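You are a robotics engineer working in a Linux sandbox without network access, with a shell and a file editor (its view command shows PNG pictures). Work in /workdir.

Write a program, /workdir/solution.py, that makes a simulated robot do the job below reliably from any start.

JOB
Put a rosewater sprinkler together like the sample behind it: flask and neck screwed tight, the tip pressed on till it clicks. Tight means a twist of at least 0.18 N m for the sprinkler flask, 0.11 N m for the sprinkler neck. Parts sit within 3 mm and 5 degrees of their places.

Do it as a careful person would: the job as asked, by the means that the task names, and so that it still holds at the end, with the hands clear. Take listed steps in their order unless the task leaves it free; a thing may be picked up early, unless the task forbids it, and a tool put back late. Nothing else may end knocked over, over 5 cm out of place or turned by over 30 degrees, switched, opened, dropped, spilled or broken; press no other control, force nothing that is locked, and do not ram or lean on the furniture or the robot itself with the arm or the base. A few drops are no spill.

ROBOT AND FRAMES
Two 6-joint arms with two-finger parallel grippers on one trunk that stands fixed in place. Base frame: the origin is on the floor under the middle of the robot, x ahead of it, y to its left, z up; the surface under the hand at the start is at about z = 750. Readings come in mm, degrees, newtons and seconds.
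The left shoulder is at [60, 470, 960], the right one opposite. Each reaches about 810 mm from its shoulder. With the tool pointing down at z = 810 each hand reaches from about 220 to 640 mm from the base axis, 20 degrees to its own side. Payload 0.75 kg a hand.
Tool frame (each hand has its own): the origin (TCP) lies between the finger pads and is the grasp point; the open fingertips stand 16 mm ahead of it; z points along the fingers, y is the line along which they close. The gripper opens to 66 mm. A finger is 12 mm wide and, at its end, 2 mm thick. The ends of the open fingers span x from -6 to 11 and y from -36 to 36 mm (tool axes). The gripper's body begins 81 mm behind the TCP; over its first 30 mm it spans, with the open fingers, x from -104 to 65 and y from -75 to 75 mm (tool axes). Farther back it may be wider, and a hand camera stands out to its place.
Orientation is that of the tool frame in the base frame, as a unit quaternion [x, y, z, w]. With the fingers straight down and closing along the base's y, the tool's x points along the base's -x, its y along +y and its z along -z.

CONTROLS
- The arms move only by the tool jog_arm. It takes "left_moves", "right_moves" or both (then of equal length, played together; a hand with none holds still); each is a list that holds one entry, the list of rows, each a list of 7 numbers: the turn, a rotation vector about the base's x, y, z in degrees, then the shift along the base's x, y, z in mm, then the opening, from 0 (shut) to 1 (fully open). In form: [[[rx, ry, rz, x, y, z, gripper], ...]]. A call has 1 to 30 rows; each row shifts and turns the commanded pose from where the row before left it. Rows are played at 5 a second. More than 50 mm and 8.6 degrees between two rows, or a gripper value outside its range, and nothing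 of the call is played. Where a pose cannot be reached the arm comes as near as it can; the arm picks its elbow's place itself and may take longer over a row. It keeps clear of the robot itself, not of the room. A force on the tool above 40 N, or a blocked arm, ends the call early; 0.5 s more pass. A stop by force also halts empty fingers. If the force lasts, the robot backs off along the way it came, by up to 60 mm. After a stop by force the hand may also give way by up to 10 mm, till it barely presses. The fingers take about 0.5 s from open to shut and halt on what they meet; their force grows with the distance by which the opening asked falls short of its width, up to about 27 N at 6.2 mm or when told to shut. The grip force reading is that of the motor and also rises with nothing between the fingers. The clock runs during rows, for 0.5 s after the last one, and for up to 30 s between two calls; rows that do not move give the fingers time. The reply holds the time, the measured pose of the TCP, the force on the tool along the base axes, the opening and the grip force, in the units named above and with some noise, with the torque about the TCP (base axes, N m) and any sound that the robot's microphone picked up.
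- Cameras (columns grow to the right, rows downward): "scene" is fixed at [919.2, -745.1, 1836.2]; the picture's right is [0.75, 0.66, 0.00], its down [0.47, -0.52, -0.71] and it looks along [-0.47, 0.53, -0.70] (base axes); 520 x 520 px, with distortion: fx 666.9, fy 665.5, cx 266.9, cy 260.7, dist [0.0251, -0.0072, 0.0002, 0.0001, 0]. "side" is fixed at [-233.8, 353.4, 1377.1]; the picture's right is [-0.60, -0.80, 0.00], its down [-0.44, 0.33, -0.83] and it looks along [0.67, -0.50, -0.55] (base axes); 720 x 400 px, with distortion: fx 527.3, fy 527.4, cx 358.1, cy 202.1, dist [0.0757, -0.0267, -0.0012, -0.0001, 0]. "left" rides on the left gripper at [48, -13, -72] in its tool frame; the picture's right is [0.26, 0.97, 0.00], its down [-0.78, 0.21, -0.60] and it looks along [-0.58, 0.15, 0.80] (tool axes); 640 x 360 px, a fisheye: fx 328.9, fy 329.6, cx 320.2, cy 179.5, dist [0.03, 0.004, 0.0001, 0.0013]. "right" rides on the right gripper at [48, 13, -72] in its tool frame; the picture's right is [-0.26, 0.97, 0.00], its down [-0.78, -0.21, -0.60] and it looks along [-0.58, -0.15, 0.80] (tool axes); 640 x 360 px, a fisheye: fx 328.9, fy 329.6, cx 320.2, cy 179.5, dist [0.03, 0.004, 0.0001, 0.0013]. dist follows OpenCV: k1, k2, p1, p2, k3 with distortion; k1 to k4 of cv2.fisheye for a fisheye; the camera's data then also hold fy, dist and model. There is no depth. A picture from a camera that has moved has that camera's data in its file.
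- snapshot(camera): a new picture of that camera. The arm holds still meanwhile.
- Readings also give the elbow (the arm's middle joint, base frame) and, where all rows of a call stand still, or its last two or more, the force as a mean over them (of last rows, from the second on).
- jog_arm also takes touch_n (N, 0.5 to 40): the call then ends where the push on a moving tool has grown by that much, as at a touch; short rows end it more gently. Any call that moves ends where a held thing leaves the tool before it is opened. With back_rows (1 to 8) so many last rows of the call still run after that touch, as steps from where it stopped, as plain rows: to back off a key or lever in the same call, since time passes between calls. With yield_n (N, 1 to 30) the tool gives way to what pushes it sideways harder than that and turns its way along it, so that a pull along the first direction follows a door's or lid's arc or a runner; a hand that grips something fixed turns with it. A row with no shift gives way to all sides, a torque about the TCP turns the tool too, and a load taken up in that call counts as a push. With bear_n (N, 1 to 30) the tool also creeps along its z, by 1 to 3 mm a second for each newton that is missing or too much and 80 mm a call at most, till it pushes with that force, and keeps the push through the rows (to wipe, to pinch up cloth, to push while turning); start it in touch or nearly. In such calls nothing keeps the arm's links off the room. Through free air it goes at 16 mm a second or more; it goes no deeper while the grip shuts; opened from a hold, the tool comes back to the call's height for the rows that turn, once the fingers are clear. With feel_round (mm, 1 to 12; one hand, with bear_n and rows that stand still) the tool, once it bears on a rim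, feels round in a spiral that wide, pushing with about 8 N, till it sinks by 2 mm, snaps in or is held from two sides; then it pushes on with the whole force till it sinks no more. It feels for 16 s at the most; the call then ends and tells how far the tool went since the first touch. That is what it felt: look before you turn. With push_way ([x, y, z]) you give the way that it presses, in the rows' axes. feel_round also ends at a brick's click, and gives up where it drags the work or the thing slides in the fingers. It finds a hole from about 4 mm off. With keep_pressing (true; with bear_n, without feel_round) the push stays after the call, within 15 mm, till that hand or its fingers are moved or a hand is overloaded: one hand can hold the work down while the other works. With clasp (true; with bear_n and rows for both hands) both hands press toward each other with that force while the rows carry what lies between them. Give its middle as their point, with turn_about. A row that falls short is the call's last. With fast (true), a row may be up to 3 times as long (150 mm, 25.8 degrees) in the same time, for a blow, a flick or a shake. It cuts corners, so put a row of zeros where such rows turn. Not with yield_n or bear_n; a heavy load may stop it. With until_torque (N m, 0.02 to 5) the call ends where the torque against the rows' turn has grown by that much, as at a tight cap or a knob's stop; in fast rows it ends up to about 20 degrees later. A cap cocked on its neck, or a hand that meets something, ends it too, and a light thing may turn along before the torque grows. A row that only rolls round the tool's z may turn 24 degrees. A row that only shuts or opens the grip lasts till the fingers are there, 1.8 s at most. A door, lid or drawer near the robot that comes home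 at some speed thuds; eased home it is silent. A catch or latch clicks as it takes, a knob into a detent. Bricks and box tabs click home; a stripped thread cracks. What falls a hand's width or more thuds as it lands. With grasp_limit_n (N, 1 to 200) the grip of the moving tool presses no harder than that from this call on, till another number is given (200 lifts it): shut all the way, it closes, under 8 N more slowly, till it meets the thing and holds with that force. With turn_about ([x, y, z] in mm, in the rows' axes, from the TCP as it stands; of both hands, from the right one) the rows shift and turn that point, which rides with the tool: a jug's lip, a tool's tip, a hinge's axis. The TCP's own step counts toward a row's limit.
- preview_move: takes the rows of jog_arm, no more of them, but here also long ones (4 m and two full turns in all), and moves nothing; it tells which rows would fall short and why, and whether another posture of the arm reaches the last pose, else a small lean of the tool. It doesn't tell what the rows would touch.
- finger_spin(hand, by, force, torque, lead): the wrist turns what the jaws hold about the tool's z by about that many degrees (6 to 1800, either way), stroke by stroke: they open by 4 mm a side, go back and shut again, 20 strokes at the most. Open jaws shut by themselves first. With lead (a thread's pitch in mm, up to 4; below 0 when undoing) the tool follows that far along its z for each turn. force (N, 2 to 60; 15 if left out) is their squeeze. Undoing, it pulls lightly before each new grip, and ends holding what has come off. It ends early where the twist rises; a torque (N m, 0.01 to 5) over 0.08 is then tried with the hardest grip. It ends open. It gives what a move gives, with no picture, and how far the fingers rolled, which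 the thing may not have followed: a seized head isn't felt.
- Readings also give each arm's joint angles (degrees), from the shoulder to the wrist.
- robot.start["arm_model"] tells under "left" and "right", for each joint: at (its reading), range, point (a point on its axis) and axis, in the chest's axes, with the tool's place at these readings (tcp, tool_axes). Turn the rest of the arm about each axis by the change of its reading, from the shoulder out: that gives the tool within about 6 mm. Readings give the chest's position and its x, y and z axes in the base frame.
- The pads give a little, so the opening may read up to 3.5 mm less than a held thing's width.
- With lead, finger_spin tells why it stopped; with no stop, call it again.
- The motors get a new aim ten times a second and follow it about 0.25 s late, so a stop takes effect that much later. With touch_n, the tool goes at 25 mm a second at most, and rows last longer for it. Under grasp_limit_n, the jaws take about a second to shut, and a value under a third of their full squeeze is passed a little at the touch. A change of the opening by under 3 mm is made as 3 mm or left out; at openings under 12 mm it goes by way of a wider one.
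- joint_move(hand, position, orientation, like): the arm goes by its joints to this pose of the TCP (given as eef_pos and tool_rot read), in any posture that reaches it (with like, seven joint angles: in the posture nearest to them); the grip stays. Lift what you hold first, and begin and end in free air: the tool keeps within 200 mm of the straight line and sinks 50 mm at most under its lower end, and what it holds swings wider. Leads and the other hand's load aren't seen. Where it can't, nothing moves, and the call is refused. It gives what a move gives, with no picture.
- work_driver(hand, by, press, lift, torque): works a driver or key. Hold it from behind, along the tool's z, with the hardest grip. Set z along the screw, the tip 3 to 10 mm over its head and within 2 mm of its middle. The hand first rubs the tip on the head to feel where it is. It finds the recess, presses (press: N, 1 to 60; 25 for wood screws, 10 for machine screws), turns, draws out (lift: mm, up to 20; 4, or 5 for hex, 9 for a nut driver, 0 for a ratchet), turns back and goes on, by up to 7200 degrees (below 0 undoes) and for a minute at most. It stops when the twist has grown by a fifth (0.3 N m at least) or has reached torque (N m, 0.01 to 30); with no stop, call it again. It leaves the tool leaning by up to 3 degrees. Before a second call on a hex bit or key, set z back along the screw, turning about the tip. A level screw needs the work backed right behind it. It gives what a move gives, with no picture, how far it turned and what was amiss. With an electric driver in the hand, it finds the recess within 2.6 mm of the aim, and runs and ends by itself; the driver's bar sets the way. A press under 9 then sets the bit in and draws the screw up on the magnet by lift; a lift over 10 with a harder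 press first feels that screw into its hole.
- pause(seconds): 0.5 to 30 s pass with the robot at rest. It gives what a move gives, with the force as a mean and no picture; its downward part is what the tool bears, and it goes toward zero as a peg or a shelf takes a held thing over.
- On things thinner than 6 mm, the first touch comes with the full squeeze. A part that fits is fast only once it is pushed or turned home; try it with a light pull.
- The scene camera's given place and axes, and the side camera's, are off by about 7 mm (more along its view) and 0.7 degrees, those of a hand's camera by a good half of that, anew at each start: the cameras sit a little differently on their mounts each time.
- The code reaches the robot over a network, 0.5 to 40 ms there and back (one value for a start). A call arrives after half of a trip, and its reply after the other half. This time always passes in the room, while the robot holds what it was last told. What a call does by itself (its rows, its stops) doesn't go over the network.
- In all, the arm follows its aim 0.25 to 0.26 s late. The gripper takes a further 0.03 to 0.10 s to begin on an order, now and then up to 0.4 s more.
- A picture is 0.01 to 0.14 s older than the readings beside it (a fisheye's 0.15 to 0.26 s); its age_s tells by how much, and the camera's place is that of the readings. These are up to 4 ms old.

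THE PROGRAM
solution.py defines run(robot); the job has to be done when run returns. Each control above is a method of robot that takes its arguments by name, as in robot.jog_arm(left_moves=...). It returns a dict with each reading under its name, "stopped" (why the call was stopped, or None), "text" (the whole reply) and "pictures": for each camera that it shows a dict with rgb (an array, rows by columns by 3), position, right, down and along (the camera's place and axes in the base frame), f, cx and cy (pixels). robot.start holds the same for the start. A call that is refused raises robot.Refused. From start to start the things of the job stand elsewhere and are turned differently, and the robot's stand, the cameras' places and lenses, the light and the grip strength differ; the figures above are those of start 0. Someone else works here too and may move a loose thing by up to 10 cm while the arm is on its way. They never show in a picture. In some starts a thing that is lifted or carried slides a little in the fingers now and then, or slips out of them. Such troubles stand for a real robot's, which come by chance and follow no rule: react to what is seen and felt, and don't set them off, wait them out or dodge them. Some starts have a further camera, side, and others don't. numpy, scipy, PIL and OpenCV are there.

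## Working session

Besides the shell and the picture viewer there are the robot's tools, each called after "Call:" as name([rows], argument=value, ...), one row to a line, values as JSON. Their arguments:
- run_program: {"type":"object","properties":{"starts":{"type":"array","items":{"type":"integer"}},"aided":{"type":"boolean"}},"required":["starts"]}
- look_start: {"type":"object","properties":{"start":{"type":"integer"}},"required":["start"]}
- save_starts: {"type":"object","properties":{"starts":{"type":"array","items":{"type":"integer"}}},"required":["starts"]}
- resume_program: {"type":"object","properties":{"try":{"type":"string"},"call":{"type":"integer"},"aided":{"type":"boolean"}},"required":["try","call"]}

Start 0 reads:
clock: 0.0
left_eef_pos: [264.0, 117.1, 1080.3]
left_tool_rot: [0.001, 1.0, 0.006, -0.005]
left_force: [-0.3, -0.4, 0.2]
left_torque: [0.03, -0.04, -0.03]
left_finger_gap: 66.1
left_finger_force: 0.0
left_joint angles: [59.9, 10.5, 0.0, 72.5, 0.2, 97.9, 59.7]
left_elbow: [116.9, 372.0, 1244.0]
right_eef_pos: [340.4, -92.9, 1037.3]
right_tool_rot: [-0.003, 1.0, -0.006, -0.005]
right_force: [0.1, 0.9, 0.6]
right_torque: [-0.02, 0.01, -0.01]
right_finger_gap: 66.1
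right_finger_force: 0.1
right_joint angles: [53.3, 23.5, 0.0, 61.6, 0.1, 95.9, 53.0]
right_elbow: [163.9, -330.1, 1211.0]
chest position: [-0.1, 0.0, 960.0]
chest axes: [[1.0, 0.0004, 0.0], [-0.0004, 1.0, 0.0], [0.0, 0.0, 1.0]]
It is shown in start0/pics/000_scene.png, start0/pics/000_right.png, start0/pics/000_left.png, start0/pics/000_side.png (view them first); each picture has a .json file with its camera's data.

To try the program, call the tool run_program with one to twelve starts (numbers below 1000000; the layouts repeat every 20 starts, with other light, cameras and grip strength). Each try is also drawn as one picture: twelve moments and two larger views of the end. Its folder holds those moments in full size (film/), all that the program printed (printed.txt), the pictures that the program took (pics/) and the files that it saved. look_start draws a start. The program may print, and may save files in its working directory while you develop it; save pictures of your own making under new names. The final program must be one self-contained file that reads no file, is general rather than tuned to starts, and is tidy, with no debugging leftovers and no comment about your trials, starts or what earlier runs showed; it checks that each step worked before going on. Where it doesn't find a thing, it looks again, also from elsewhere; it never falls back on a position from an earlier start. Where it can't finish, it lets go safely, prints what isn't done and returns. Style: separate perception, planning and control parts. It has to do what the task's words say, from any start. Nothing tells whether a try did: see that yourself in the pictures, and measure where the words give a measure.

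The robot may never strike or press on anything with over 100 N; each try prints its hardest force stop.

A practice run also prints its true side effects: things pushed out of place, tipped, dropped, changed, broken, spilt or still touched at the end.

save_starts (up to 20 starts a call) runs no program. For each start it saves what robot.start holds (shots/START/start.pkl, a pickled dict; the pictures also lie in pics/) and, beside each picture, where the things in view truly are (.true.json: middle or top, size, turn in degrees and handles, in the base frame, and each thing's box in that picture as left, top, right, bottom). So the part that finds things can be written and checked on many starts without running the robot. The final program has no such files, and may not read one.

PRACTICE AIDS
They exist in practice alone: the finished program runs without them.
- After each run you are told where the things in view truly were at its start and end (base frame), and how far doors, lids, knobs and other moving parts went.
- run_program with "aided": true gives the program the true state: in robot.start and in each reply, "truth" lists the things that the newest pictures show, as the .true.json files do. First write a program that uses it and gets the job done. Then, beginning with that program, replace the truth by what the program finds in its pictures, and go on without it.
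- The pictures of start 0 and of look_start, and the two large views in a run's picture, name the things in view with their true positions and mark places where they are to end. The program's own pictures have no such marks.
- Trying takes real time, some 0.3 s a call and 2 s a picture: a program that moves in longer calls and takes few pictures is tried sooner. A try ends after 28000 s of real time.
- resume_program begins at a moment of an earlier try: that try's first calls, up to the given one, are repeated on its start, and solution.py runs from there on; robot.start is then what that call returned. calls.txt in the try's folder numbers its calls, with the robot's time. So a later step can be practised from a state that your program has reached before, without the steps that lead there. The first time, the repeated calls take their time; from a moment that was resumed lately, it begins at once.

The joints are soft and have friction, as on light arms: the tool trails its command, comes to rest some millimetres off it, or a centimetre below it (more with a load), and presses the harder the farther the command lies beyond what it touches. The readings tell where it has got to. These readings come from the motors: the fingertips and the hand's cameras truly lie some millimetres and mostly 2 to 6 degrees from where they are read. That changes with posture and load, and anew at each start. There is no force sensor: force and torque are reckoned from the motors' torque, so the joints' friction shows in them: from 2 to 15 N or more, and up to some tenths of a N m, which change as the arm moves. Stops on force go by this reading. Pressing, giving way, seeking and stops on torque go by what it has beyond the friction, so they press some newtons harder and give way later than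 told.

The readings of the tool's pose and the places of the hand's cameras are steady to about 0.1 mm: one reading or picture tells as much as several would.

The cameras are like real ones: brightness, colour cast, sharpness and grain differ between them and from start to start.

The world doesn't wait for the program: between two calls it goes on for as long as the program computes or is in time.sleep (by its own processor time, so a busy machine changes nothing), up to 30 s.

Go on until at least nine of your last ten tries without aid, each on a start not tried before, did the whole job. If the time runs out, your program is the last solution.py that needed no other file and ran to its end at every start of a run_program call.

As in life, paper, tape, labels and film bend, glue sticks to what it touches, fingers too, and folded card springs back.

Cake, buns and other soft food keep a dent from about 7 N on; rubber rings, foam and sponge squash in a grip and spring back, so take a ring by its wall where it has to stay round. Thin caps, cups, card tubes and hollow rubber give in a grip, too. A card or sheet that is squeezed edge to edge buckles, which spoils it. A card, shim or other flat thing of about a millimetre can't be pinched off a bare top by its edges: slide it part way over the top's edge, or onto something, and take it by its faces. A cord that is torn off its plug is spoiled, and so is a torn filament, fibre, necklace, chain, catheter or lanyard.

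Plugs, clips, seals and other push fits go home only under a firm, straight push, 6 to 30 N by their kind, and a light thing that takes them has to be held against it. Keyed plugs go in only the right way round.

```bash
cd /workdir; ls -laR . | head -60; cat start0/pics/*.json; nproc; free -g; python3 -c "import cv2, scipy, numpy; print(cv2.__version__, scipy.__version__, numpy.__version__)"
```

```text
.:
total 16
drwxr-xr-x  4 agent agent 4096 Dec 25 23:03 .
drwxr-xr-x 22 root  root  4096 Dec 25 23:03 ..
drwxr-xr-x  2 agent agent 4096 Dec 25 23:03 pics
drwxr-xr-x  3 agent agent 4096 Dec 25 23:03 start0

./pics:
total 8
drwxr-xr-x 2 agent agent 4096 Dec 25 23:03 .
drwxr-xr-x 4 agent agent 4096 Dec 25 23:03 ..

./start0:
total 12
drwxr-xr-x 3 agent agent 4096 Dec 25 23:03 .
drwxr-xr-x 4 agent agent 4096 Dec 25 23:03 ..
drwxr-xr-x 2 agent agent 4096 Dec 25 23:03 pics

./start0/pics:
total 1460
drwxr-xr-x 2 agent agent   4096 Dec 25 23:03 .
drwxr-xr-x 3 agent agent   4096 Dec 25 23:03 ..
-rw-r--r-- 1 agent agent    268 Jan  1  1970 000_left.json
-rw-r--r-- 1 agent agent 359165 Jan  1  1970 000_left.png
-rw-r--r-- 1 agent agent    269 Jan  1  1970 000_right.json
-rw-r--r-- 1 agent agent 313615 Jan  1  1970 000_right.png
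-rw-r--r-- 1 agent agent    272 Jan  1  1970 000_scene.json
-rw-r--r-- 1 agent agent 408944 Jan  1  1970 000_scene.png
-rw-r--r-- 1 agent agent    278 Jan  1  1970 000_side.json
-rw-r--r-- 1 agent agent 384494 Jan  1  1970 000_side.png
{"position": [215.7, 102.7, 1153.5], "right": [-0.2538, 0.9671, 0.0149], "down": [0.7821, 0.1962, 0.5915], "along": [0.5691, 0.1618, -0.8062], "f": 328.9, "cx": 320.2, "cy": 179.5, "fy": 329.6, "dist": [0.03, 0.004, 0.0001, 0.0013], "model": "fisheye", "age_s": 0.182}{"position": [293.0, -79.8, 1110.5], "right": [0.2508, 0.968, -0.0138], "down": [0.7826, -0.1944, 0.5914], "along": [0.5698, -0.1591, -0.8063], "f": 328.9, "cx": 320.2, "cy": 179.5, "fy": 329.6, "dist": [0.03, 0.004, 0.0001, 0.0013], "model": "fisheye", "age_s": 0.218}{"position": [919.2, -745.1, 1836.2], "right": [0.748, 0.6637, 0.0], "down": [0.4655, -0.5247, -0.7127], "along": [-0.473, 0.5331, -0.7015], "f": 666.9, "cx": 266.9, "cy": 260.7, "fy": 665.5, "dist": [0.0251, -0.0072, 0.0002, 0.0001, 0], "model": "radial", "age_s": 0.098}{"position": [-233.8, 353.4, 1377.1], "right": [-0.5996, -0.8003, 0.0], "down": [-0.4425, 0.3315, -0.8332], "along": [0.6668, -0.4996, -0.5529], "f": 527.3, "cx": 358.1, "cy": 202.1, "fy": 527.4, "dist": [0.0757, -0.0267, -0.0012, -0.0001, 0], "model": "radial", "age_s": 0.073}2
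               total        used        free      shared  buff/cache   available
Mem:               3           0           3           0           0           3
Swap:              0           0           0
4.12.0 1.16.1 2.3.5
```

View /workdir/start0/pics/000_scene.png

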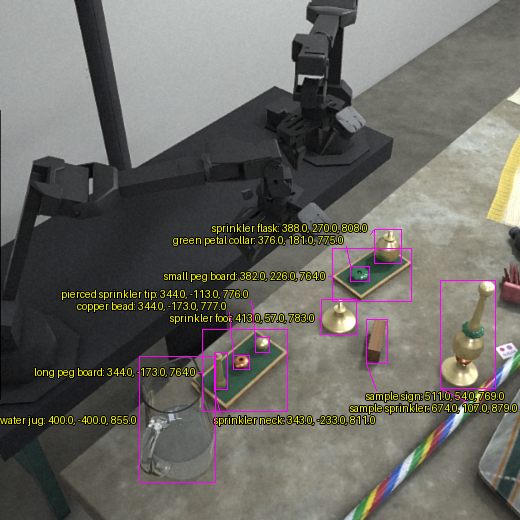

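View /workdir/start0/pics/000_right.png

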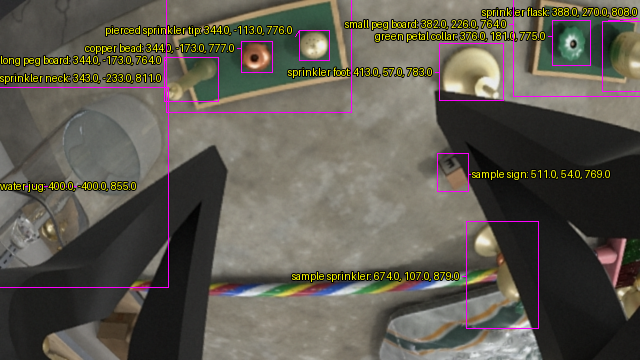

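View /workdir/start0/pics/000_left.png

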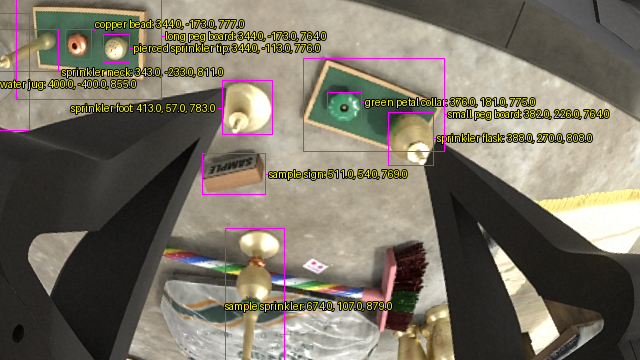

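View /workdir/start0/pics/000_side.png

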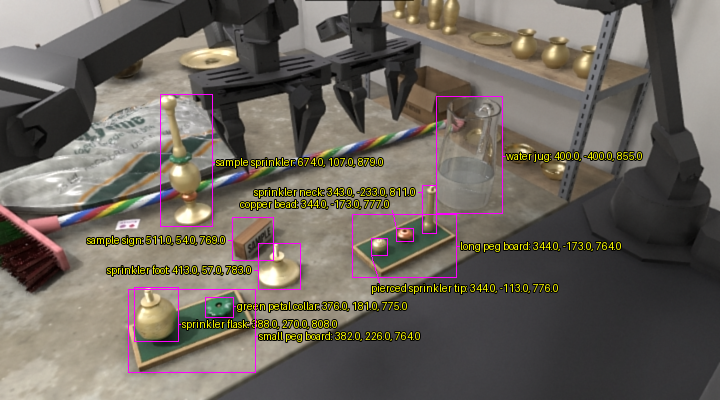

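Call:
save_starts(starts=[0,1,2,3,4,5,6,7,8,9,10,11,12,13,14,15,16,17,18,19])

```text
shots/0: start.pkl, pics/000_scene.true.json, pics/000_right.true.json, pics/000_left.true.json, pics/000_side.true.json
shots/1: start.pkl, pics/000_scene.true.json, pics/000_right.true.json, pics/000_left.true.json, pics/000_side.true.json
shots/2: start.pkl, pics/000_scene.true.json, pics/000_right.true.json, pics/000_left.true.json, pics/000_side.true.json
shots/3: start.pkl, pics/000_scene.true.json, pics/000_right.true.json, pics/000_left.true.json, pics/000_side.true.json
shots/4: start.pkl, pics/000_scene.true.json, pics/000_right.true.json, pics/000_left.true.json, pics/000_side.true.json
shots/5: start.pkl, pics/000_scene.true.json, pics/000_right.true.json, pics/000_left.true.json, pics/000_side.true.json
shots/6: start.pkl, pics/000_scene.true.json, pics/000_right.true.json, pics/000_left.true.json, pics/000_side.true.json
shots/7: start.pkl, pics/000_scene.true.json, pics/000_right.true.json, pics/000_left.true.json, pics/000_side.true.json
shots/8: start.pkl, pics/000_scene.true.json, pics/000_right.true.json, pics/000_left.true.json, pics/000_side.true.json
shots/9: start.pkl, pics/000_scene.true.json, pics/000_right.true.json, pics/000_left.true.json, pics/000_side.true.json
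shots/10: start.pkl, pics/000_scene.true.json, pics/000_right.true.json, pics/000_left.true.json, pics/000_side.true.json
shots/11: start.pkl, pics/000_scene.true.json, pics/000_right.true.json, pics/000_left.true.json, pics/000_side.true.json
shots/12: start.pkl, pics/000_scene.true.json, pics/000_right.true.json, pics/000_left.true.json, pics/000_side.true.json
shots/13: start.pkl, pics/000_scene.true.json, pics/000_right.true.json, pics/000_left.true.json, pics/000_side.true.json
shots/14: start.pkl, pics/000_scene.true.json, pics/000_right.true.json, pics/000_left.true.json, pics/000_side.true.json
shots/15: start.pkl, pics/000_scene.true.json, pics/000_right.true.json, pics/000_left.true.json, pics/000_side.true.json
shots/16: start.pkl, pics/000_scene.true.json, pics/000_right.true.json, pics/000_left.true.json, pics/000_side.true.json
shots/17: start.pkl, pics/000_scene.true.json, pics/000_right.true.json, pics/000_left.true.json, pics/000_side.true.json
shots/18: start.pkl, pics/000_scene.true.json, pics/000_right.true.json, pics/000_left.true.json, pics/000_side.true.json
shots/19: start.pkl, pics/000_scene.true.json, pics/000_right.true.json, pics/000_left.true.json, pics/000_side.true.json
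```

```bash
cd /workdir; ls shots/0 shots/0/pics; cat shots/0/pics/000_scene.true.json; echo; python3 -c "
import pickle
s=pickle.load(open('shots/0/start.pkl','rb'))
for k,v in s.items():
    if k=='pictures':
        for c,p in v.items(): print(c,{kk:(vv if kk!='rgb' else vv.shape) for kk,vv in p.items()})
    else: print(k,':',v)
"
```

```text
shots/0:
pics
start.pkl

shots/0/pics:
000_left.json
000_left.png
000_left.true.json
000_right.json
000_right.png
000_right.true.json
000_scene.json
000_scene.png
000_scene.true.json
000_side.json
000_side.png
000_side.true.json
{"time_s": 0.0, "things": [{"name": "sprinkler foot", "centre": [413.0, 57.0, 783.0], "size": [74.0, 74.0, 67.0], "yaw": 80.0, "tilt": 0, "foot_top_z": [750.0, 817.0], "box": [321, 299, 356, 334]}, {"name": "copper bead", "centre": [344.0, -173.0, 777.0], "size": [31.0, 31.0, 14.0], "yaw": 89.0, "tilt": 0, "foot_top_z": [770.0, 784.0], "box": [233, 355, 249, 369]}, {"name": "green petal collar", "centre": [376.0, 181.0, 775.0], "size": [40.0, 40.0, 11.0], "yaw": 82.0, "tilt": 0, "foot_top_z": [770.0, 781.0], "box": [350, 266, 369, 281]}, {"name": "sprinkler flask", "centre": [388.0, 270.0, 808.0], "size": [58.0, 58.0, 92.0], "yaw": 82.0, "tilt": 0, "foot_top_z": [762.0, 854.0], "box": [374, 229, 401, 263]}, {"name": "sprinkler neck", "centre": [343.0, -233.0, 811.0], "size": [24.0, 24.0, 99.0], "yaw": 89.0, "tilt": 0, "foot_top_z": [762.0, 861.0], "box": [214, 352, 227, 389]}, {"name": "pierced sprinkler tip", "centre": [344.0, -113.0, 776.0], "size": [28.0, 28.0, 28.0], "yaw": 89.0, "tilt": 0, "foot_top_z": [762.0, 790.0], "box": [255, 337, 269, 352]}, {"name": "long peg board", "centre": [344.0, -173.0, 764.0], "size": [180.0, 90.0, 29.0], "yaw": -91.0, "tilt": 0, "foot_top_z": [750.0, 779.0], "box":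 [202, 329, 287, 411]}, {"name": "sample sign", "centre": [511.0, 54.0, 769.0], "size": [84.0, 26.0, 38.0], "yaw": -65.0, "tilt": 0, "foot_top_z": [750.0, 788.0], "box": [366, 319, 387, 363]}, {"name": "water jug", "centre": [400.0, -400.0, 855.0], "size": [175.0, 119.0, 210.0], "yaw": -70.0, "tilt": 0, "foot_top_z": [750.0, 960.0], "handles": [[428.0, -475.0, 884.0]], "box": [139, 356, 215, 482]}, {"name": "small peg board", "centre": [382.0, 226.0, 764.0], "size": [170.0, 90.0, 29.0], "yaw": -98.0, "tilt": 0, "foot_top_z": [750.0, 779.0], "box": [332, 248, 411, 301]}, {"name": "sample sprinkler", "centre": [674.0, 107.0, 879.0], "size": [74.0, 74.0, 258.0], "yaw": 65.0, "tilt": 0, "foot_top_z": [750.0, 1008.0], "box": [440, 280, 495, 388]}]}
stopped : None
text : clock: 0.0
left_eef_pos: [264.0, 117.1, 1080.3]
left_tool_rot: [0.001, 1.0, 0.006, -0.005]
left_force: [-0.3, -0.4, 0.2]
left_torque: [0.03, -0.04, -0.03]
left_finger_gap: 66.1
left_finger_force: 0.0
left_joint angles: [59.9, 10.5, 0.0, 72.5, 0.2, 97.9, 59.7]
left_elbow: [116.9, 372.0, 1244.0]
right_eef_pos: [340.4, -92.9, 1037.3]
right_tool_rot: [-0.003, 1.0, -0.006, -0.005]
right_force: [0.1, 0.9, 0.6]
right_torque: [-0.02, 0.01, -0.01]
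right_finger_gap: 66.1
right_finger_force: 0.1
right_joint angles: [53.3, 23.5, 0.0, 61.6, 0.1, 95.9, 53.0]
right_elbow: [163.9, -330.1, 1211.0]
chest position: [-0.1, 0.0, 960.0]
chest axes: [[1.0, 0.0004, 0.0], [-0.0004, 1.0, 0.0], [0.0, 0.0, 1.0]]
clock : 0.0
left_eef_pos : [264.0, 117.1, 1080.3]
left_tool_rot : [0.001, 1.0, 0.006, -0.005]
left_force : [-0.3, -0.4, 0.2]
left_torque : [0.03, -0.04, -0.03]
left_finger_gap : 66.1
left_finger_force : 0.0
left_joint angles : [59.9, 10.5, 0.0, 72.5, 0.2, 97.9, 59.7]
left_elbow : [116.9, 372.0, 1244.0]
right_eef_pos : [340.4, -92.9, 1037.3]
right_tool_rot : [-0.003, 1.0, -0.006, -0.005]
right_force : [0.1, 0.9, 0.6]
right_torque : [-0.02, 0.01, -0.01]
right_finger_gap : 66.1
right_finger_force : 0.1
right_joint angles : [53.3, 23.5, 0.0, 61.6, 0.1, 95.9, 53.0]
right_elbow : [163.9, -330.1, 1211.0]
chest position : [-0.1, 0.0, 960.0]
chest axes : [[1.0, 0.0004, 0.0], [-0.0004, 1.0, 0.0], [0.0, 0.0, 1.0]]
scene {'position': array([ 919.2, -745.1, 1836.2]), 'right': array([0.748 , 0.6637, 0.    ]), 'down': array([ 0.4655, -0.5247, -0.7127]), 'along': array([-0.473 ,  0.5331, -0.7015]), 'f': 666.9, 'cx': 266.9, 'cy': 260.7, 'fy': 665.5, 'dist': array([ 0.0251, -0.0072,  0.0002,  0.0001,  0.    ]), 'model': 'radial', 'age_s': 0.098, 'rgb': (520, 520, 3)}
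right {'position': array([ 293. ,  -79.8, 1110.5]), 'right': array([ 0.2508,  0.968 , -0.0138]), 'down': array([ 0.7826, -0.1944,  0.5914]), 'along': array([ 0.5698, -0.1591, -0.8063]), 'f': 328.9, 'cx': 320.2, 'cy': 179.5, 'fy': 329.6, 'dist': array([0.03  , 0.004 , 0.0001, 0.0013]), 'model': 'fisheye', 'age_s': 0.218, 'rgb': (360, 640, 3)}
left {'position': array([ 215.7,  102.7, 1153.5]), 'right': array([-0.2538,  0.9671,  0.0149]), 'down': array([0.7821, 0.1962, 0.5915]), 'along': array([ 0.5691,  0.1618, -0.8062]), 'f': 328.9, 'cx': 320.2, 'cy': 179.5, 'fy': 329.6, 'dist': array([0.03  , 0.004 , 0.0001, 0.0013]), 'model': 'fisheye', 'age_s': 0.182, 'rgb': (360, 640, 3)}
side {'position': array([-233.8,  353.4, 1377.1]), 'right': array([-0.5996, -0.8003,  0.    ]), 'down': array([-0.4425,  0.3315, -0.8332]), 'along': array([ 0.6668, -0.4996, -0.5529]), 'f': 527.3, 'cx': 358.1, 'cy': 202.1, 'fy': 527.4, 'dist': array([ 0.0757, -0.0267, -0.0012, -0.0001,  0.    ]), 'model': 'radial', 'age_s': 0.073, 'rgb': (400, 720, 3)}
arm_model : {'left': {'at': [59.89, 10.53, 0.0, 72.54, 0.19, 97.86, 59.72], 'range': [[-175.0, 175.0], [-104.0, 70.0], [0.0, 0.0], [2.0, 178.0], [-175.0, 175.0], [-105.0, 126.0], [-175.0, 175.0]], 'point': [[60.0, 470.0, -48.0], [60.0, 470.0, 0.0], [60.0, 470.0, 0.0], [116.9, 371.9, 284.1], [216.5, 200.2, 308.2], [266.3, 114.3, 320.3], [265.1, 115.6, 215.5]], 'axis': [[0.0, 0.0, -1.0], [0.865, 0.5017, 0.0], [0.0, 0.0, 0.0], [0.865, 0.5017, 0.0], [-0.498, 0.8587, -0.1206], [0.8652, 0.5014, -0.0033], [0.0109, -0.0124, 0.9999]], 'slides': [False, False, False, False, False, False, False], 'tcp': [264.2, 116.8, 120.5], 'tool_axes': [[-0.9999, 0.0025, 0.0102], [0.0026, 0.9999, 0.0123], [-0.0101, 0.0124, -0.9999]]}, 'right': {'at': [53.34, 23.48, 0.0, 61.59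, 0.07, 95.85, 53.01], 'range': [[-175.0, 175.0], [-104.0, 70.0], [0.0, 0.0], [2.0, 178.0], [-175.0, 175.0], [-105.0, 126.0], [-175.0, 175.0]], 'point': [[60.0, -470.0, -48.1], [60.0, -470.0, 0.0], [60.0, -470.0, 0.0], [164.0, -330.3, 251.4], [282.9, -170.5, 268.6], [342.4, -90.5, 277.2], [341.3, -91.8, 172.5]], 'axis': [[0.0, 0.0, 1.0], [-0.8022, 0.597, 0.0], [0.0, 0.0, 0.0], [-0.8022, 0.597, 0.0], [0.5948, 0.7992, 0.086], [-0.8023, 0.597, 0.0012], [-0.0105, -0.0121, -0.9999]], 'slides': [False, False, False, False, False, False, False], 'tcp': [340.4, -93.0, 77.5], 'tool_axes': [[-0.9999, -0.0051, 0.0098], [-0.0052, 0.9999, -0.0121], [-0.0097, -0.0121, -0.9999]]}}
```

```bash
cd /workdir; python3 -c "
import json,glob,pickle
for s in range(20):
    th={}
    for f in glob.glob(f'shots/{s}/pics/*.true.json'):
        for t in json.load(open(f))['things']: th[t['name']]=t
    st=pickle.load(open(f'shots/{s}/start.pkl','rb'))
    print('---',s,list(st['pictures']), st['left_eef_pos'],st['right_eef_pos'],st['chest position'], st['arm_model']['left']['point'][1])
    for n in sorted(th):
        t=th[n]; print('   ',n.ljust(26),t['centre'],t['size'],t['yaw'],t['foot_top_z'])
"
```

```text
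--- 0 ['scene', 'right', 'left', 'side'] [264.0, 117.1, 1080.3] [340.4, -92.9, 1037.3] [-0.1, 0.0, 960.0] [60.0, 470.0, 0.0]
    copper bead                [344.0, -173.0, 777.0] [31.0, 31.0, 14.0] 89.0 [770.0, 784.0]
    green petal collar         [376.0, 181.0, 775.0] [40.0, 40.0, 11.0] 82.0 [770.0, 781.0]
    long peg board             [344.0, -173.0, 764.0] [180.0, 90.0, 29.0] -91.0 [750.0, 779.0]
    pierced sprinkler tip      [344.0, -113.0, 776.0] [28.0, 28.0, 28.0] 89.0 [762.0, 790.0]
    sample sign                [511.0, 54.0, 769.0] [84.0, 26.0, 38.0] -65.0 [750.0, 788.0]
    sample sprinkler           [674.0, 107.0, 879.0] [74.0, 74.0, 258.0] 65.0 [750.0, 1008.0]
    small peg board            [382.0, 226.0, 764.0] [170.0, 90.0, 29.0] -98.0 [750.0, 779.0]
    sprinkler flask            [388.0, 270.0, 808.0] [58.0, 58.0, 92.0] 82.0 [762.0, 854.0]
    sprinkler foot             [413.0, 57.0, 783.0] [74.0, 74.0, 67.0] 80.0 [750.0, 817.0]
    sprinkler neck             [343.0, -233.0, 811.0] [24.0, 24.0, 99.0] 89.0 [762.0, 861.0]
    water jug                  [400.0, -400.0, 855.0] [175.0, 119.0, 210.0] -70.0 [750.0, 960.0]
--- 1 ['scene', 'right', 'left', 'side'] [329.4, 126.2, 1043.5] [326.7, -132.4, 1041.1] [0.0, 0.0, 959.9] [60.0, 470.0, 0.0]
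    copper bead                [362.0, -175.0, 777.0] [31.0, 31.0, 14.0] 117.0 [770.0, 784.0]
    green petal collar         [389.0, 184.0, 775.0] [40.0, 40.0, 11.0] 70.0 [770.0, 781.0]
    long peg board             [362.0, -175.0, 764.0] [180.0, 90.0, 29.0] -63.0 [750.0, 779.0]
    pierced sprinkler tip      [335.0, -121.0, 776.0] [28.0, 28.0, 28.0] 117.0 [762.0, 790.0]
    sample sign                [582.0, 54.0, 769.0] [84.0, 26.0, 38.0] -120.0 [750.0, 788.0]
    sample sprinkler           [629.0, 205.0, 879.0] [74.0, 74.0, 258.0] 91.0 [750.0, 1008.0]
    small peg board            [404.0, 227.0, 764.0] [170.0, 90.0, 29.0] -110.0 [750.0, 779.0]
    sprinkler flask            [420.0, 269.0, 808.0] [58.0, 58.0, 92.0] 70.0 [762.0, 854.0]
    sprinkler foot             [459.0, 1.0, 783.0] [74.0, 74.0, 67.0] 78.0 [750.0, 817.0]
    sprinkler neck             [389.0, -228.0, 811.0] [24.0, 24.0, 99.0] 117.0 [762.0, 861.0]
    water jug                  [400.0, -400.0, 855.0] [175.0, 119.0, 210.0] -70.0 [750.0, 960.0]
--- 2 ['scene', 'right', 'left', 'side'] [356.5, 218.5, 1071.0] [327.6, -131.1, 1022.5] [-0.2, -0.2, 959.9] [60.0, 470.0, 0.0]
    copper bead                [368.0, -118.0, 777.0] [31.0, 31.0, 14.0] 116.0 [770.0, 784.0]
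    green petal collar         [406.0, 200.0, 775.0] [40.0, 40.0, 11.0] 77.0 [770.0, 781.0]
    long peg board             [368.0, -118.0, 764.0] [180.0, 90.0, 29.0] -64.0 [750.0, 779.0]
    pierced sprinkler tip      [341.0, -64.0, 776.0] [28.0, 28.0, 28.0] 116.0 [762.0, 790.0]
    sample sign                [534.0, 130.0, 769.0] [84.0, 26.0, 38.0] -80.0 [750.0, 788.0]
    sample sprinkler           [592.0, 290.0, 879.0] [74.0, 74.0, 258.0] 84.0 [750.0, 1008.0]
    small peg board            [417.0, 244.0, 764.0] [170.0, 90.0, 29.0] -103.0 [750.0, 779.0]
    sprinkler flask            [427.0, 287.0, 808.0] [58.0, 58.0, 92.0] 77.0 [762.0, 854.0]
    sprinkler foot             [459.0, 79.0, 783.0] [74.0, 74.0, 67.0] 96.0 [750.0, 817.0]
    sprinkler neck             [395.0, -172.0, 811.0] [24.0, 24.0, 99.0] 116.0 [762.0, 861.0]
    water jug                  [400.0, -350.0, 855.0] [175.0, 119.0, 210.0] -70.0 [750.0, 960.0]
--- 3 ['scene', 'right', 'left', 'side'] [334.9, 111.4, 1032.4] [385.1, -273.6, 1043.5] [0.1, 0.0, 959.9] [60.0, 470.0, 0.0]
    copper bead                [374.0, -192.0, 777.0] [31.0, 31.0, 14.0] 96.0 [770.0, 784.0]
    green petal collar         [332.0, 81.0, 775.0] [40.0, 40.0, 11.0] 83.0 [770.0, 781.0]
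    long peg board             [374.0, -192.0, 764.0] [180.0, 90.0, 29.0] -84.0 [750.0, 779.0]
    pierced sprinkler tip      [368.0, -132.0, 776.0] [28.0, 28.0, 28.0] 96.0 [762.0, 790.0]
    sample sign                [556.0, 58.0, 769.0] [84.0, 26.0, 38.0] -68.0 [750.0, 788.0]
    sample sprinkler           [654.0, 84.0, 879.0] [74.0, 74.0, 258.0] 120.0 [750.0, 1008.0]
    small peg board            [338.0, 126.0, 764.0] [170.0, 90.0, 29.0] -97.0 [750.0, 779.0]
    sprinkler flask            [343.0, 171.0, 808.0] [58.0, 58.0, 92.0] 83.0 [762.0, 854.0]
    sprinkler foot             [429.0, -29.0, 783.0] [74.0, 74.0, 67.0] 103.0 [750.0, 817.0]
    sprinkler neck             [380.0, -251.0, 811.0] [24.0, 24.0, 99.0] 96.0 [762.0, 861.0]
    water jug                  [400.0, -450.0, 855.0] [175.0, 119.0, 210.0] -70.0 [750.0, 960.0]
--- 4 ['scene', 'right', 'left', 'side'] [345.0, 69.9, 965.0] [366.9, -199.1, 1043.0] [0.1, 0.0, 959.8] [60.0, 470.0, 0.0]
    copper bead                [350.0, -215.0, 777.0] [31.0, 31.0, 14.0] 111.0 [770.0, 784.0]
    green petal collar         [382.0, 145.0, 775.0] [40.0, 40.0, 11.0] 57.0 [770.0, 781.0]
    long peg board             [350.0, -215.0, 764.0] [180.0, 90.0, 29.0] -69.0 [750.0, 779.0]
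    pierced sprinkler tip      [328.0, -159.0, 776.0] [28.0, 28.0, 28.0] 111.0 [762.0, 790.0]
    sample sign                [527.0, 163.0, 769.0] [84.0, 26.0, 38.0] -95.0 [750.0, 788.0]
    sample sprinkler           [670.0, 55.0, 879.0] [74.0, 74.0, 258.0] 70.0 [750.0, 1008.0]
    small peg board            [407.0, 183.0, 764.0] [170.0, 90.0, 29.0] -123.0 [750.0, 779.0]
    sprinkler flask            [432.0, 221.0, 808.0] [58.0, 58.0, 92.0] 57.0 [762.0, 854.0]
    sprinkler foot             [462.0, -33.0, 783.0] [74.0, 74.0, 67.0] 68.0 [750.0, 817.0]
    sprinkler neck             [372.0, -270.0, 811.0] [24.0, 24.0, 99.0] 111.0 [762.0, 861.0]
    water jug                  [400.0, -450.0, 855.0] [175.0, 119.0, 210.0] -70.0 [750.0, 960.0]Traceback (most recent call last):
  File "<string>", line 10, in <module>
    t=th[n]; print('   ',n.ljust(26),t['centre'],t['size'],t['yaw'],t['foot_top_z'])
                                                 ~^^^^^^^^
KeyError: 'size'
```

```bash
cd /workdir; python3 -c "
import json,glob,pickle
for s in range(5,20):
    th={}
    for f in glob.glob(f'shots/{s}/pics/*.true.json'):
        for t in json.load(open(f))['things']:
            if 'size' in t: th[t['name']]=t
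            else: print('nosize',f,t)
    st=pickle.load(open(f'shots/{s}/start.pkl','rb'))
    print('---',s,list(st['pictures']), st['left_eef_pos'],st['right_eef_pos'],st['chest position'], st['arm_model']['left']['point'][1])
    for n in sorted(th):
        t=th[n]; print('   ',n.ljust(22),[int(x) for x in t['centre']],[int(x) for x in t['size']],int(t['yaw']),t['foot_top_z'][0])
"
```

```text
--- 5 ['scene', 'right', 'left', 'side'] [278.0, 76.7, 1067.1] [369.9, -191.6, 1003.6] [-0.0, 0.0, 959.9] [60.0, 470.0, 0.0]
    copper bead            [452, -173, 777] [31, 31, 14] 100 770.0
    green petal collar     [454, 113, 775] [40, 40, 11] 87 770.0
    long peg board         [452, -173, 764] [180, 90, 29] -80 750.0
    pierced sprinkler tip  [442, -114, 776] [28, 28, 28] 100 762.0
    sample sign            [548, 106, 769] [84, 26, 38] -83 750.0
    sample sprinkler       [652, 87, 879] [74, 74, 258] 67 750.0
    small peg board        [456, 158, 764] [170, 90, 29] -93 750.0
    sprinkler flask        [458, 203, 808] [58, 58, 92] 87 762.0
    sprinkler foot         [413, -7, 783] [74, 74, 67] 55 750.0
    sprinkler neck         [462, -232, 811] [24, 24, 99] 100 762.0
    water jug              [400, -450, 855] [175, 119, 210] -70 750.0
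--- 6 ['scene', 'right', 'left', 'side'] [294.3, 196.8, 1096.0] [348.2, -52.4, 964.5] [-0.2, 0.1, 960.1] [60.0, 470.0, 0.0]
    copper bead            [433, -69, 777] [31, 31, 14] 94 770.0
    green petal collar     [332, 236, 775] [40, 40, 11] 54 770.0
    long peg board         [433, -69, 764] [180, 90, 29] -86 750.0
    pierced sprinkler tip  [428, -10, 776] [28, 28, 28] 94 762.0
    sample sign            [551, 272, 769] [84, 26, 38] -80 750.0
    sample sprinkler       [683, 199, 879] [74, 74, 258] 119 750.0
    small peg board        [358, 273, 764] [170, 90, 29] -126 750.0
    sprinkler flask        [385, 309, 808] [58, 58, 92] 54 762.0
    sprinkler foot         [417, 101, 783] [74, 74, 67] 80 750.0
    sprinkler neck         [437, -129, 811] [24, 24, 99] 94 762.0
    water jug              [400, -300, 855] [175, 119, 210] -70 750.0
--- 7 ['scene', 'right', 'left', 'side'] [318.5, 153.1, 1055.1] [335.7, -106.6, 1004.8] [0.0, -0.0, 959.9] [60.0, 470.0, 0.0]
    copper bead            [347, -108, 777] [31, 31, 14] 93 770.0
    green petal collar     [324, 192, 775] [40, 40, 11] 98 770.0
    long peg board         [347, -108, 764] [180, 90, 29] -87 750.0
    pierced sprinkler tip  [344, -48, 776] [28, 28, 28] 93 762.0
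    sample sign            [547, 79, 769] [84, 26, 38] -111 750.0
    sample sprinkler       [518, 255, 879] [74, 74, 258] 94 750.0
    small peg board        [318, 237, 764] [170, 90, 29] -82 750.0
    sprinkler flask        [312, 281, 808] [58, 58, 92] 98 762.0
    sprinkler foot         [410, 49, 783] [74, 74, 67] 68 750.0
    sprinkler neck         [350, -168, 811] [24, 24, 99] 93 762.0
    water jug              [350, -400, 855] [175, 119, 210] -70 750.0
--- 8 ['scene', 'right', 'left', 'side'] [330.0, 124.7, 999.2] [321.3, -146.9, 1061.3] [-0.1, -0.1, 959.9] [60.0, 470.0, 0.0]
    copper bead            [518, -178, 777] [31, 31, 14] 128 770.0
    green petal collar     [447, 102, 775] [40, 40, 11] 95 770.0
    long peg board         [518, -178, 764] [180, 90, 29] -52 750.0
    pierced sprinkler tip  [480, -131, 776] [28, 28, 28] 128 762.0
    sample sign            [676, 41, 769] [84, 26, 38] -82 750.0
    sample sprinkler       [736, 165, 879] [74, 74, 258] 76 750.0
    small peg board        [443, 147, 764] [170, 90, 29] -85 750.0
    sprinkler flask        [440, 192, 808] [58, 58, 92] 95 762.0
    sprinkler foot         [569, 9, 783] [74, 74, 67] 86 750.0
    sprinkler neck         [555, -225, 811] [24, 24, 99] 128 762.0
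    water jug              [500, -450, 855] [175, 119, 210] -70 750.0
nosize shots/9/pics/000_side.true.json {'name': 'white paper wrapper', 'centre': [671.0, 322.0, 751.0], 'corners': [[649.0, 312.0, 750.0], [675.0, 297.0, 750.0], [694.0, 333.0, 750.0], [667.0, 347.0, 750.0]], 'top_z': 752.0, 'own_corners': [[675.0, 297.0, 750.0], [694.0, 333.0, 750.0], [667.0, 347.0, 750.0], [649.0, 312.0, 750.0]], 'lies_open': 1.0, 'box': [152, 178, 161, 189]}
nosize shots/9/pics/000_scene.true.json {'name': 'white paper wrapper', 'centre': [671.0, 322.0, 751.0], 'corners': [[649.0, 312.0, 750.0], [675.0, 297.0, 750.0], [694.0, 333.0, 750.0], [667.0, 347.0, 750.0]], 'top_z': 752.0, 'own_corners': [[675.0, 297.0, 750.0], [694.0, 333.0, 750.0], [667.0, 347.0, 750.0], [649.0, 312.0, 750.0]], 'lies_open': 1.0, 'box': [464, 346, 486, 361]}
nosize shots/9/pics/000_right.true.json {'name': 'white paper wrapper', 'centre': [671.0, 322.0, 751.0], 'corners': [[649.0, 312.0, 750.0], [675.0, 297.0, 750.0], [694.0, 333.0, 750.0], [667.0, 347.0, 750.0]], 'top_z': 752.0, 'own_corners': [[675.0, 297.0, 750.0], [694.0, 333.0, 750.0], [667.0, 347.0, 750.0], [649.0, 312.0, 750.0]], 'lies_open': 1.0}
nosize shots/9/pics/000_left.true.json {'name': 'white paper wrapper', 'centre': [671.0, 322.0, 751.0], 'corners': [[649.0, 312.0, 750.0], [675.0, 297.0, 750.0], [694.0, 333.0, 750.0], [667.0, 347.0, 750.0]], 'top_z': 752.0, 'own_corners': [[675.0, 297.0, 750.0], [694.0, 333.0, 750.0], [667.0, 347.0, 750.0], [649.0, 312.0, 750.0]], 'lies_open': 1.0}
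--- 9 ['scene', 'right', 'left', 'side'] [392.8, 333.9, 1053.4] [348.7, -50.4, 993.2] [0.2, -0.0, 960.0] [60.0, 470.0, 0.0]
    black oil bottle       [563, 616, 772] [45, 45, 106] 58 746.0
    copper bead            [401, -61, 777] [31, 31, 14] 81 770.0
    green petal collar     [391, 270, 775] [40, 40, 11] 92 770.0
    lid                    [521, 643, 772] [27, 27, 13] 58 756.0
    long peg board         [401, -61, 764] [180, 90, 29] -99 750.0
    pierced sprinkler tip  [410, -1, 776] [28, 28, 28] 81 762.0
    red and green broom    [715, 29, 774] [533, 1003, 58] 16 744.0
    sample sign            [526, 193, 769] [84, 26, 38] -104 750.0
    sample sprinkler       [573, 327, 879] [74, 74, 258] 113 750.0
    small peg board        [390, 315, 764] [170, 90, 29] -88 750.0
    sprinkler flask        [389, 360, 808] [58, 58, 92] 92 762.0
    sprinkler foot         [402, 141, 783] [74, 74, 67] 70 750.0
    sprinkler neck         [391, -120, 811] [24, 24, 99] 81 762.0
    water jug              [350, -300, 855] [175, 119, 210] -70 750.0
--- 10 ['scene', 'right', 'left', 'side'] [336.3, 106.8, 1033.0] [321.6, -144.6, 1047.8] [0.2, 0.2, 960.0] [60.0, 470.0, 0.0]
    copper bead            [398, -214, 777] [31, 31, 14] 104 770.0
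    green petal collar     [387, 123, 775] [40, 40, 11] 106 770.0
    long peg board         [398, -214, 764] [180, 90, 29] -76 750.0
    pierced sprinkler tip  [383, -156, 776] [28, 28, 28] 104 762.0
    sample sign            [608, -13, 769] [84, 26, 38] -78 750.0
    sample sprinkler       [539, 208, 879] [74, 74, 258] 57 750.0
    small peg board        [375, 166, 764] [170, 90, 29] -74 750.0
    sprinkler flask        [362, 209, 808] [58, 58, 92] 106 762.0
    sprinkler foot         [452, 0, 783] [74, 74, 67] 108 750.0
    sprinkler neck         [413, -272, 811] [24, 24, 99] 104 762.0
    water jug              [400, -450, 855] [175, 119, 210] -70 750.0
nosize shots/11/pics/000_side.true.json {'name': 'white paper wrapper', 'centre': [771.0, 322.0, 751.0], 'corners': [[749.0, 311.0, 750.0], [775.0, 297.0, 750.0], [794.0, 332.0, 750.0], [767.0, 347.0, 750.0]], 'top_z': 752.0, 'own_corners': [[775.0, 297.0, 750.0], [794.0, 332.0, 750.0], [767.0, 347.0, 750.0], [749.0, 311.0, 750.0]], 'lies_open': 1.0, 'box': [217, 393, 239, 406]}
nosize shots/11/pics/000_scene.true.json {'name': 'white paper wrapper', 'centre': [771.0, 322.0, 751.0], 'corners': [[749.0, 311.0, 750.0], [775.0, 297.0, 750.0], [794.0, 332.0, 750.0], [767.0, 347.0, 750.0]], 'top_z': 752.0, 'own_corners': [[775.0, 297.0, 750.0], [794.0, 332.0, 750.0], [767.0, 347.0, 750.0], [749.0, 311.0, 750.0]], 'lies_open': 1.0, 'box': [311, 209, 330, 219]}
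nosize shots/11/pics/000_right.true.json {'name': 'white paper wrapper', 'centre': [771.0, 322.0, 751.0], 'corners': [[749.0, 311.0, 750.0], [775.0, 297.0, 750.0], [794.0, 332.0, 750.0], [767.0, 347.0, 750.0]], 'top_z': 752.0, 'own_corners': [[775.0, 297.0, 750.0], [794.0, 332.0, 750.0], [767.0, 347.0, 750.0], [749.0, 311.0, 750.0]], 'lies_open': 1.0, 'box': [585, 247, 598, 258]}
nosize shots/11/pics/000_left.true.json {'name': 'white paper wrapper', 'centre': [771.0, 322.0, 751.0], 'corners': [[749.0, 311.0, 750.0], [775.0, 297.0, 750.0], [794.0, 332.0, 750.0], [767.0, 347.0, 750.0]], 'top_z': 752.0, 'own_corners': [[775.0, 297.0, 750.0], [794.0, 332.0, 750.0], [767.0, 347.0, 750.0], [749.0, 311.0, 750.0]], 'lies_open': 1.0, 'box': [270, 259, 303, 280]}
--- 11 ['scene', 'right', 'left', 'side'] [425.7, 289.6, 998.5] [334.9, -110.7, 1020.9] [0.1, 0.1, 960.0] [60.0, 470.0, 0.0]
    copper bead            [422, -73, 777] [31, 31, 14] 76 770.0
    green petal collar     [411, 231, 775] [40, 40, 11] 99 770.0
    long peg board         [422, -73, 764] [180, 90, 29] -104 750.0
    pierced sprinkler tip  [436, -14, 776] [28, 28, 28] 76 762.0
    red and green broom    [815, 29, 774] [533, 1003, 58] 16 744.0
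    sample sign            [526, 301, 769] [84, 26, 38] -53 750.0
    sample sprinkler       [735, 232, 879] [74, 74, 258] 127 750.0
    small peg board        [404, 276, 764] [170, 90, 29] -81 750.0
    sprinkler flask        [397, 320, 808] [58, 58, 92] 99 762.0
    sprinkler foot         [465, 100, 783] [74, 74, 67] 82 750.0
    sprinkler neck         [408, -131, 811] [24, 24, 99] 76 762.0
    water jug              [450, -300, 855] [175, 119, 210] -70 750.0
--- 12 ['scene', 'right', 'left', 'side'] [353.7, 222.6, 1051.7] [344.5, -69.5, 964.6] [-0.1, -0.0, 959.9] [60.0, 470.0, 0.0]
    copper bead            [399, -76, 777] [31, 31, 14] 102 770.0
    green petal collar     [331, 132, 775] [40, 40, 11] 93 770.0
    long peg board         [399, -76, 764] [180, 90, 29] -78 750.0
    pierced sprinkler tip  [386, -18, 776] [28, 28, 28] 102 762.0
    sample sign            [472, 297, 769] [84, 26, 38] -65 750.0
    sample sprinkler       [636, 330, 879] [74, 74, 258] 123 750.0
    small peg board        [328, 177, 764] [170, 90, 29] -87 750.0
    sprinkler flask        [326, 222, 808] [58, 58, 92] 93 762.0
    sprinkler foot         [447, 109, 783] [74, 74, 67] 72 750.0
    sprinkler neck         [411, -135, 811] [24, 24, 99] 102 762.0
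    water jug              [400, -300, 855] [175, 119, 210] -70 750.0
nosize shots/13/pics/000_side.true.json {'name': 'white paper wrapper', 'centre': [671.0, 322.0, 751.0], 'corners': [[649.0, 311.0, 750.0], [675.0, 297.0, 750.0], [694.0, 332.0, 750.0], [667.0, 347.0, 750.0]], 'top_z': 752.0, 'own_corners': [[675.0, 297.0, 750.0], [694.0, 332.0, 750.0], [667.0, 347.0, 750.0], [649.0, 311.0, 750.0]], 'lies_open': 1.0, 'box': [559, 238, 581, 251]}
nosize shots/13/pics/000_scene.true.json {'name': 'white paper wrapper', 'centre': [671.0, 322.0, 751.0], 'corners': [[649.0, 311.0, 750.0], [675.0, 297.0, 750.0], [694.0, 332.0, 750.0], [667.0, 347.0, 750.0]], 'top_z': 752.0, 'own_corners': [[675.0, 297.0, 750.0], [694.0, 332.0, 750.0], [667.0, 347.0, 750.0], [649.0, 311.0, 750.0]], 'lies_open': 1.0, 'box': [165, 271, 191, 281]}
nosize shots/13/pics/000_right.true.json {'name': 'white paper wrapper', 'centre': [671.0, 322.0, 751.0], 'corners': [[649.0, 311.0, 750.0], [675.0, 297.0, 750.0], [694.0, 332.0, 750.0], [667.0, 347.0, 750.0]], 'top_z': 752.0, 'own_corners': [[675.0, 297.0, 750.0], [694.0, 332.0, 750.0], [667.0, 347.0, 750.0], [649.0, 311.0, 750.0]], 'lies_open': 1.0, 'box': [568, 200, 591, 221]}
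nosize shots/13/pics/000_left.true.json {'name': 'white paper wrapper', 'centre': [671.0, 322.0, 751.0], 'corners': [[649.0, 311.0, 750.0], [675.0, 297.0, 750.0], [694.0, 332.0, 750.0], [667.0, 347.0, 750.0]], 'top_z': 752.0, 'own_corners': [[675.0, 297.0, 750.0], [694.0, 332.0, 750.0], [667.0, 347.0, 750.0], [649.0, 311.0, 750.0]], 'lies_open': 1.0}
--- 13 ['scene', 'right', 'left', 'side'] [366.3, 313.4, 1048.1] [351.6, -24.3, 963.9] [0.1, 0.3, 959.9] [60.0, 470.0, 0.0]
    copper bead            [398, -83, 777] [31, 31, 14] 81 770.0
    green petal collar     [371, 277, 775] [40, 40, 11] 111 770.0
    long peg board         [398, -83, 764] [180, 90, 29] -99 750.0
    pierced sprinkler tip  [407, -24, 776] [28, 28, 28] 81 762.0
    red and green broom    [715, 29, 774] [533, 1003, 58] 16 744.0
    sample sign            [487, 206, 769] [84, 26, 38] -72 750.0
    sample sprinkler       [592, 309, 879] [74, 74, 258] 93 750.0
    small peg board        [355, 319, 764] [170, 90, 29] -69 750.0
    sprinkler flask        [339, 361, 808] [58, 58, 92] 111 762.0
    sprinkler foot         [365, 139, 783] [74, 74, 67] 121 750.0
    sprinkler neck         [388, -143, 811] [24, 24, 99] 81 762.0
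    water jug              [350, -300, 855] [175, 119, 210] -70 750.0
--- 14 ['scene', 'right', 'left', 'side'] [342.0, 85.1, 1038.9] [348.9, -230.4, 1083.5] [0.1, -0.0, 960.1] [60.0, 470.0, 0.0]
    copper bead            [427, -237, 777] [31, 31, 14] 97 770.0
    green petal collar     [430, 56, 775] [40, 40, 11] 72 770.0
    long peg board         [427, -237, 764] [180, 90, 29] -83 750.0
    pierced sprinkler tip  [420, -178, 776] [28, 28, 28] 97 762.0
    sample sign            [599, 83, 769] [84, 26, 38] -93 750.0
    sample sprinkler       [680, 20, 879] [74, 74, 258] 61 750.0
    small peg board        [444, 99, 764] [170, 90, 29] -108 750.0
    sprinkler flask        [458, 142, 808] [58, 58, 92] 72 762.0
    sprinkler foot         [513, -65, 783] [74, 74, 67] 109 750.0
    sprinkler neck         [434, -297, 811] [24, 24, 99] 97 762.0
    water jug              [450, -500, 855] [175, 119, 210] -70 750.0
--- 15 ['scene', 'right', 'left', 'side'] [329.3, 257.7, 1078.9] [346.5, -58.7, 964.4] [-0.0, 0.2, 960.0] [60.0, 470.0, 0.0]
    copper bead            [400, -35, 777] [31, 31, 14] 109 770.0
    green petal collar     [371, 241, 775] [40, 40, 11] 100 770.0
    long peg board         [400, -35, 764] [180, 90, 29] -71 750.0
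    pierced sprinkler tip  [381, 21, 776] [28, 28, 28] 109 762.0
    sample sign            [533, 271, 769] [84, 26, 38] -72 750.0
    sample sprinkler       [630, 226, 879] [74, 74, 258] 110 750.0
    small peg board        [363, 286, 764] [170, 90, 29] -80 750.0
    sprinkler flask        [355, 330, 808] [58, 58, 92] 100 762.0
    sprinkler foot         [445, 125, 783] [74, 74, 67] 104 750.0
    sprinkler neck         [420, -92, 811] [24, 24, 99] 109 762.0
    water jug              [400, -300, 855] [175, 119, 210] -70 750.0
--- 16 ['scene', 'right', 'left', 'side'] [353.5, 222.1, 1070.2] [275.2, -87.1, 1071.0] [0.2, -0.0, 960.0] [60.0, 470.0, 0.0]
    copper bead            [395, -84, 777] [31, 31, 14] 88 770.0
    green petal collar     [448, 202, 775] [40, 40, 11] 101 770.0
    long peg board         [395, -84, 764] [180, 90, 29] -92 750.0
    pierced sprinkler tip  [397, -24, 776] [28, 28, 28] 88 762.0
    sample sign            [549, 85, 769] [84, 26, 38] -102 750.0
    sample sprinkler       [619, 196, 879] [74, 74, 258] 102 750.0
    small peg board        [439, 246, 764] [170, 90, 29] -79 750.0
    sprinkler flask        [431, 291, 808] [58, 58, 92] 101 762.0
    sprinkler foot         [458, 61, 783] [74, 74, 67] 88 750.0
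    sprinkler neck         [393, -144, 811] [24, 24, 99] 88 762.0
    water jug              [400, -350, 855] [175, 119, 210] -70 750.0
--- 17 ['scene', 'right', 'left', 'side'] [369.9, 192.9, 1029.9] [321.0, -146.3, 1032.9] [0.1, 0.0, 960.2] [60.0, 470.0, 0.0]
    copper bead            [458, -159, 777] [31, 31, 14] 66 770.0
    green petal collar     [369, 140, 775] [40, 40, 11] 92 770.0
    long peg board         [458, -159, 764] [180, 90, 29] -114 750.0
    pierced sprinkler tip  [483, -104, 776] [28, 28, 28] 66 762.0
    sample sign            [691, 58, 769] [84, 26, 38] -75 750.0
    sample sprinkler       [591, 266, 879] [74, 74, 258] 57 750.0
    small peg board        [367, 185, 764] [170, 90, 29] -88 750.0
    sprinkler flask        [365, 230, 808] [58, 58, 92] 92 762.0
    sprinkler foot         [497, 49, 783] [74, 74, 67] 70 750.0
    sprinkler neck         [433, -214, 811] [24, 24, 99] 66 762.0
    water jug              [450, -400, 855] [175, 119, 210] -70 750.0
--- 18 ['scene', 'right', 'left', 'side'] [349.3, 42.5, 988.6] [299.2, -187.0, 1091.8] [-0.0, -0.1, 960.1] [60.0, 470.0, 0.0]
    copper bead            [381, -225, 777] [31, 31, 14] 109 770.0
    green petal collar     [417, 71, 775] [40, 40, 11] 89 770.0
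    long peg board         [381, -225, 764] [180, 90, 29] -71 750.0
    pierced sprinkler tip  [362, -168, 776] [28, 28, 28] 109 762.0
    sample sign            [550, 56, 769] [84, 26, 38] -89 750.0
    sample sprinkler       [651, 107, 879] [74, 74, 258] 62 750.0
    small peg board        [418, 116, 764] [170, 90, 29] -91 750.0
    sprinkler flask        [419, 161, 808] [58, 58, 92] 89 762.0
    sprinkler foot         [428, -50, 783] [74, 74, 67] 82 750.0
    sprinkler neck         [401, -281, 811] [24, 24, 99] 109 762.0
    water jug              [400, -450, 855] [175, 119, 210] -70 750.0
--- 19 ['scene', 'right', 'left', 'side'] [321.5, 146.4, 1033.9] [266.1, -111.4, 1071.9] [0.1, 0.1, 960.2] [60.0, 470.0, 0.0]
    copper bead            [347, -123, 777] [31, 31, 14] 77 770.0
    green petal collar     [440, 173, 775] [40, 40, 11] 99 770.0
    long peg board         [347, -123, 764] [180, 90, 29] -103 750.0
    pierced sprinkler tip  [361, -64, 776] [28, 28, 28] 77 762.0
    sample sign            [549, 170, 769] [84, 26, 38] -76 750.0
    sample sprinkler       [604, 304, 879] [74, 74, 258] 99 750.0
    small peg board        [433, 217, 764] [170, 90, 29] -81 750.0
    sprinkler flask        [426, 262, 808] [58, 58, 92] 99 762.0
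    sprinkler foot         [457, 54, 783] [74, 74, 67] 103 750.0
    sprinkler neck         [334, -181, 811] [24, 24, 99] 77 762.0
    water jug              [400, -350, 855] [175, 119, 210] -70 750.0
```

```bash
cd /workdir; mkdir -p v; cat > tools.py <<'E'
import pickle, json, glob, numpy as np, cv2
def load(s): return pickle.load(open(f'/workdir/shots/{s}/start.pkl','rb'))
def truth(s):
    th={}
    for f in glob.glob(f'/workdir/shots/{s}/pics/*.true.json'):
        for t in json.load(open(f))['things']: th[t['name']]=t
    return th
def boxes(s,cam):
    return {t['name']:t.get('box') for t in json.load(open(f'/workdir/shots/{s}/pics/000_{cam}.true.json'))['things']}
def save(name,rgb): cv2.imwrite('/workdir/v/'+name+'.png',cv2.cvtColor(np.ascontiguousarray(rgb),cv2.COLOR_RGB2BGR))
def grid(ims,n):
    h=max(i.shape[0] for i in ims); w=max(i.shape[1] for i in ims)
    rows=(len(ims)+n-1)//n
    out=np.zeros((rows*h,n*w,3),np.uint8)
    for k,i in enumerate(ims):
        if i.ndim==2: i=np.dstack([i]*3)
        out[k//n*h:k//n*h+i.shape[0],k%n*w:k%n*w+i.shape[1]]=i
    return out
E
python3 -c "
from tools import *
s=load(0)
a=s['pictures']['side']['rgb'][80:390,110:480]
save('a',cv2.resize(a,None,fx=4,fy=4,interpolation=cv2.INTER_CUBIC))
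save('b',grid([load(k)['pictures']['scene']['rgb'] for k in range(1,13)],4))
save('c',grid([load(k)['pictures']['side']['rgb'] for k in range(1,10)],3))
"
```

```text
(no output)
```

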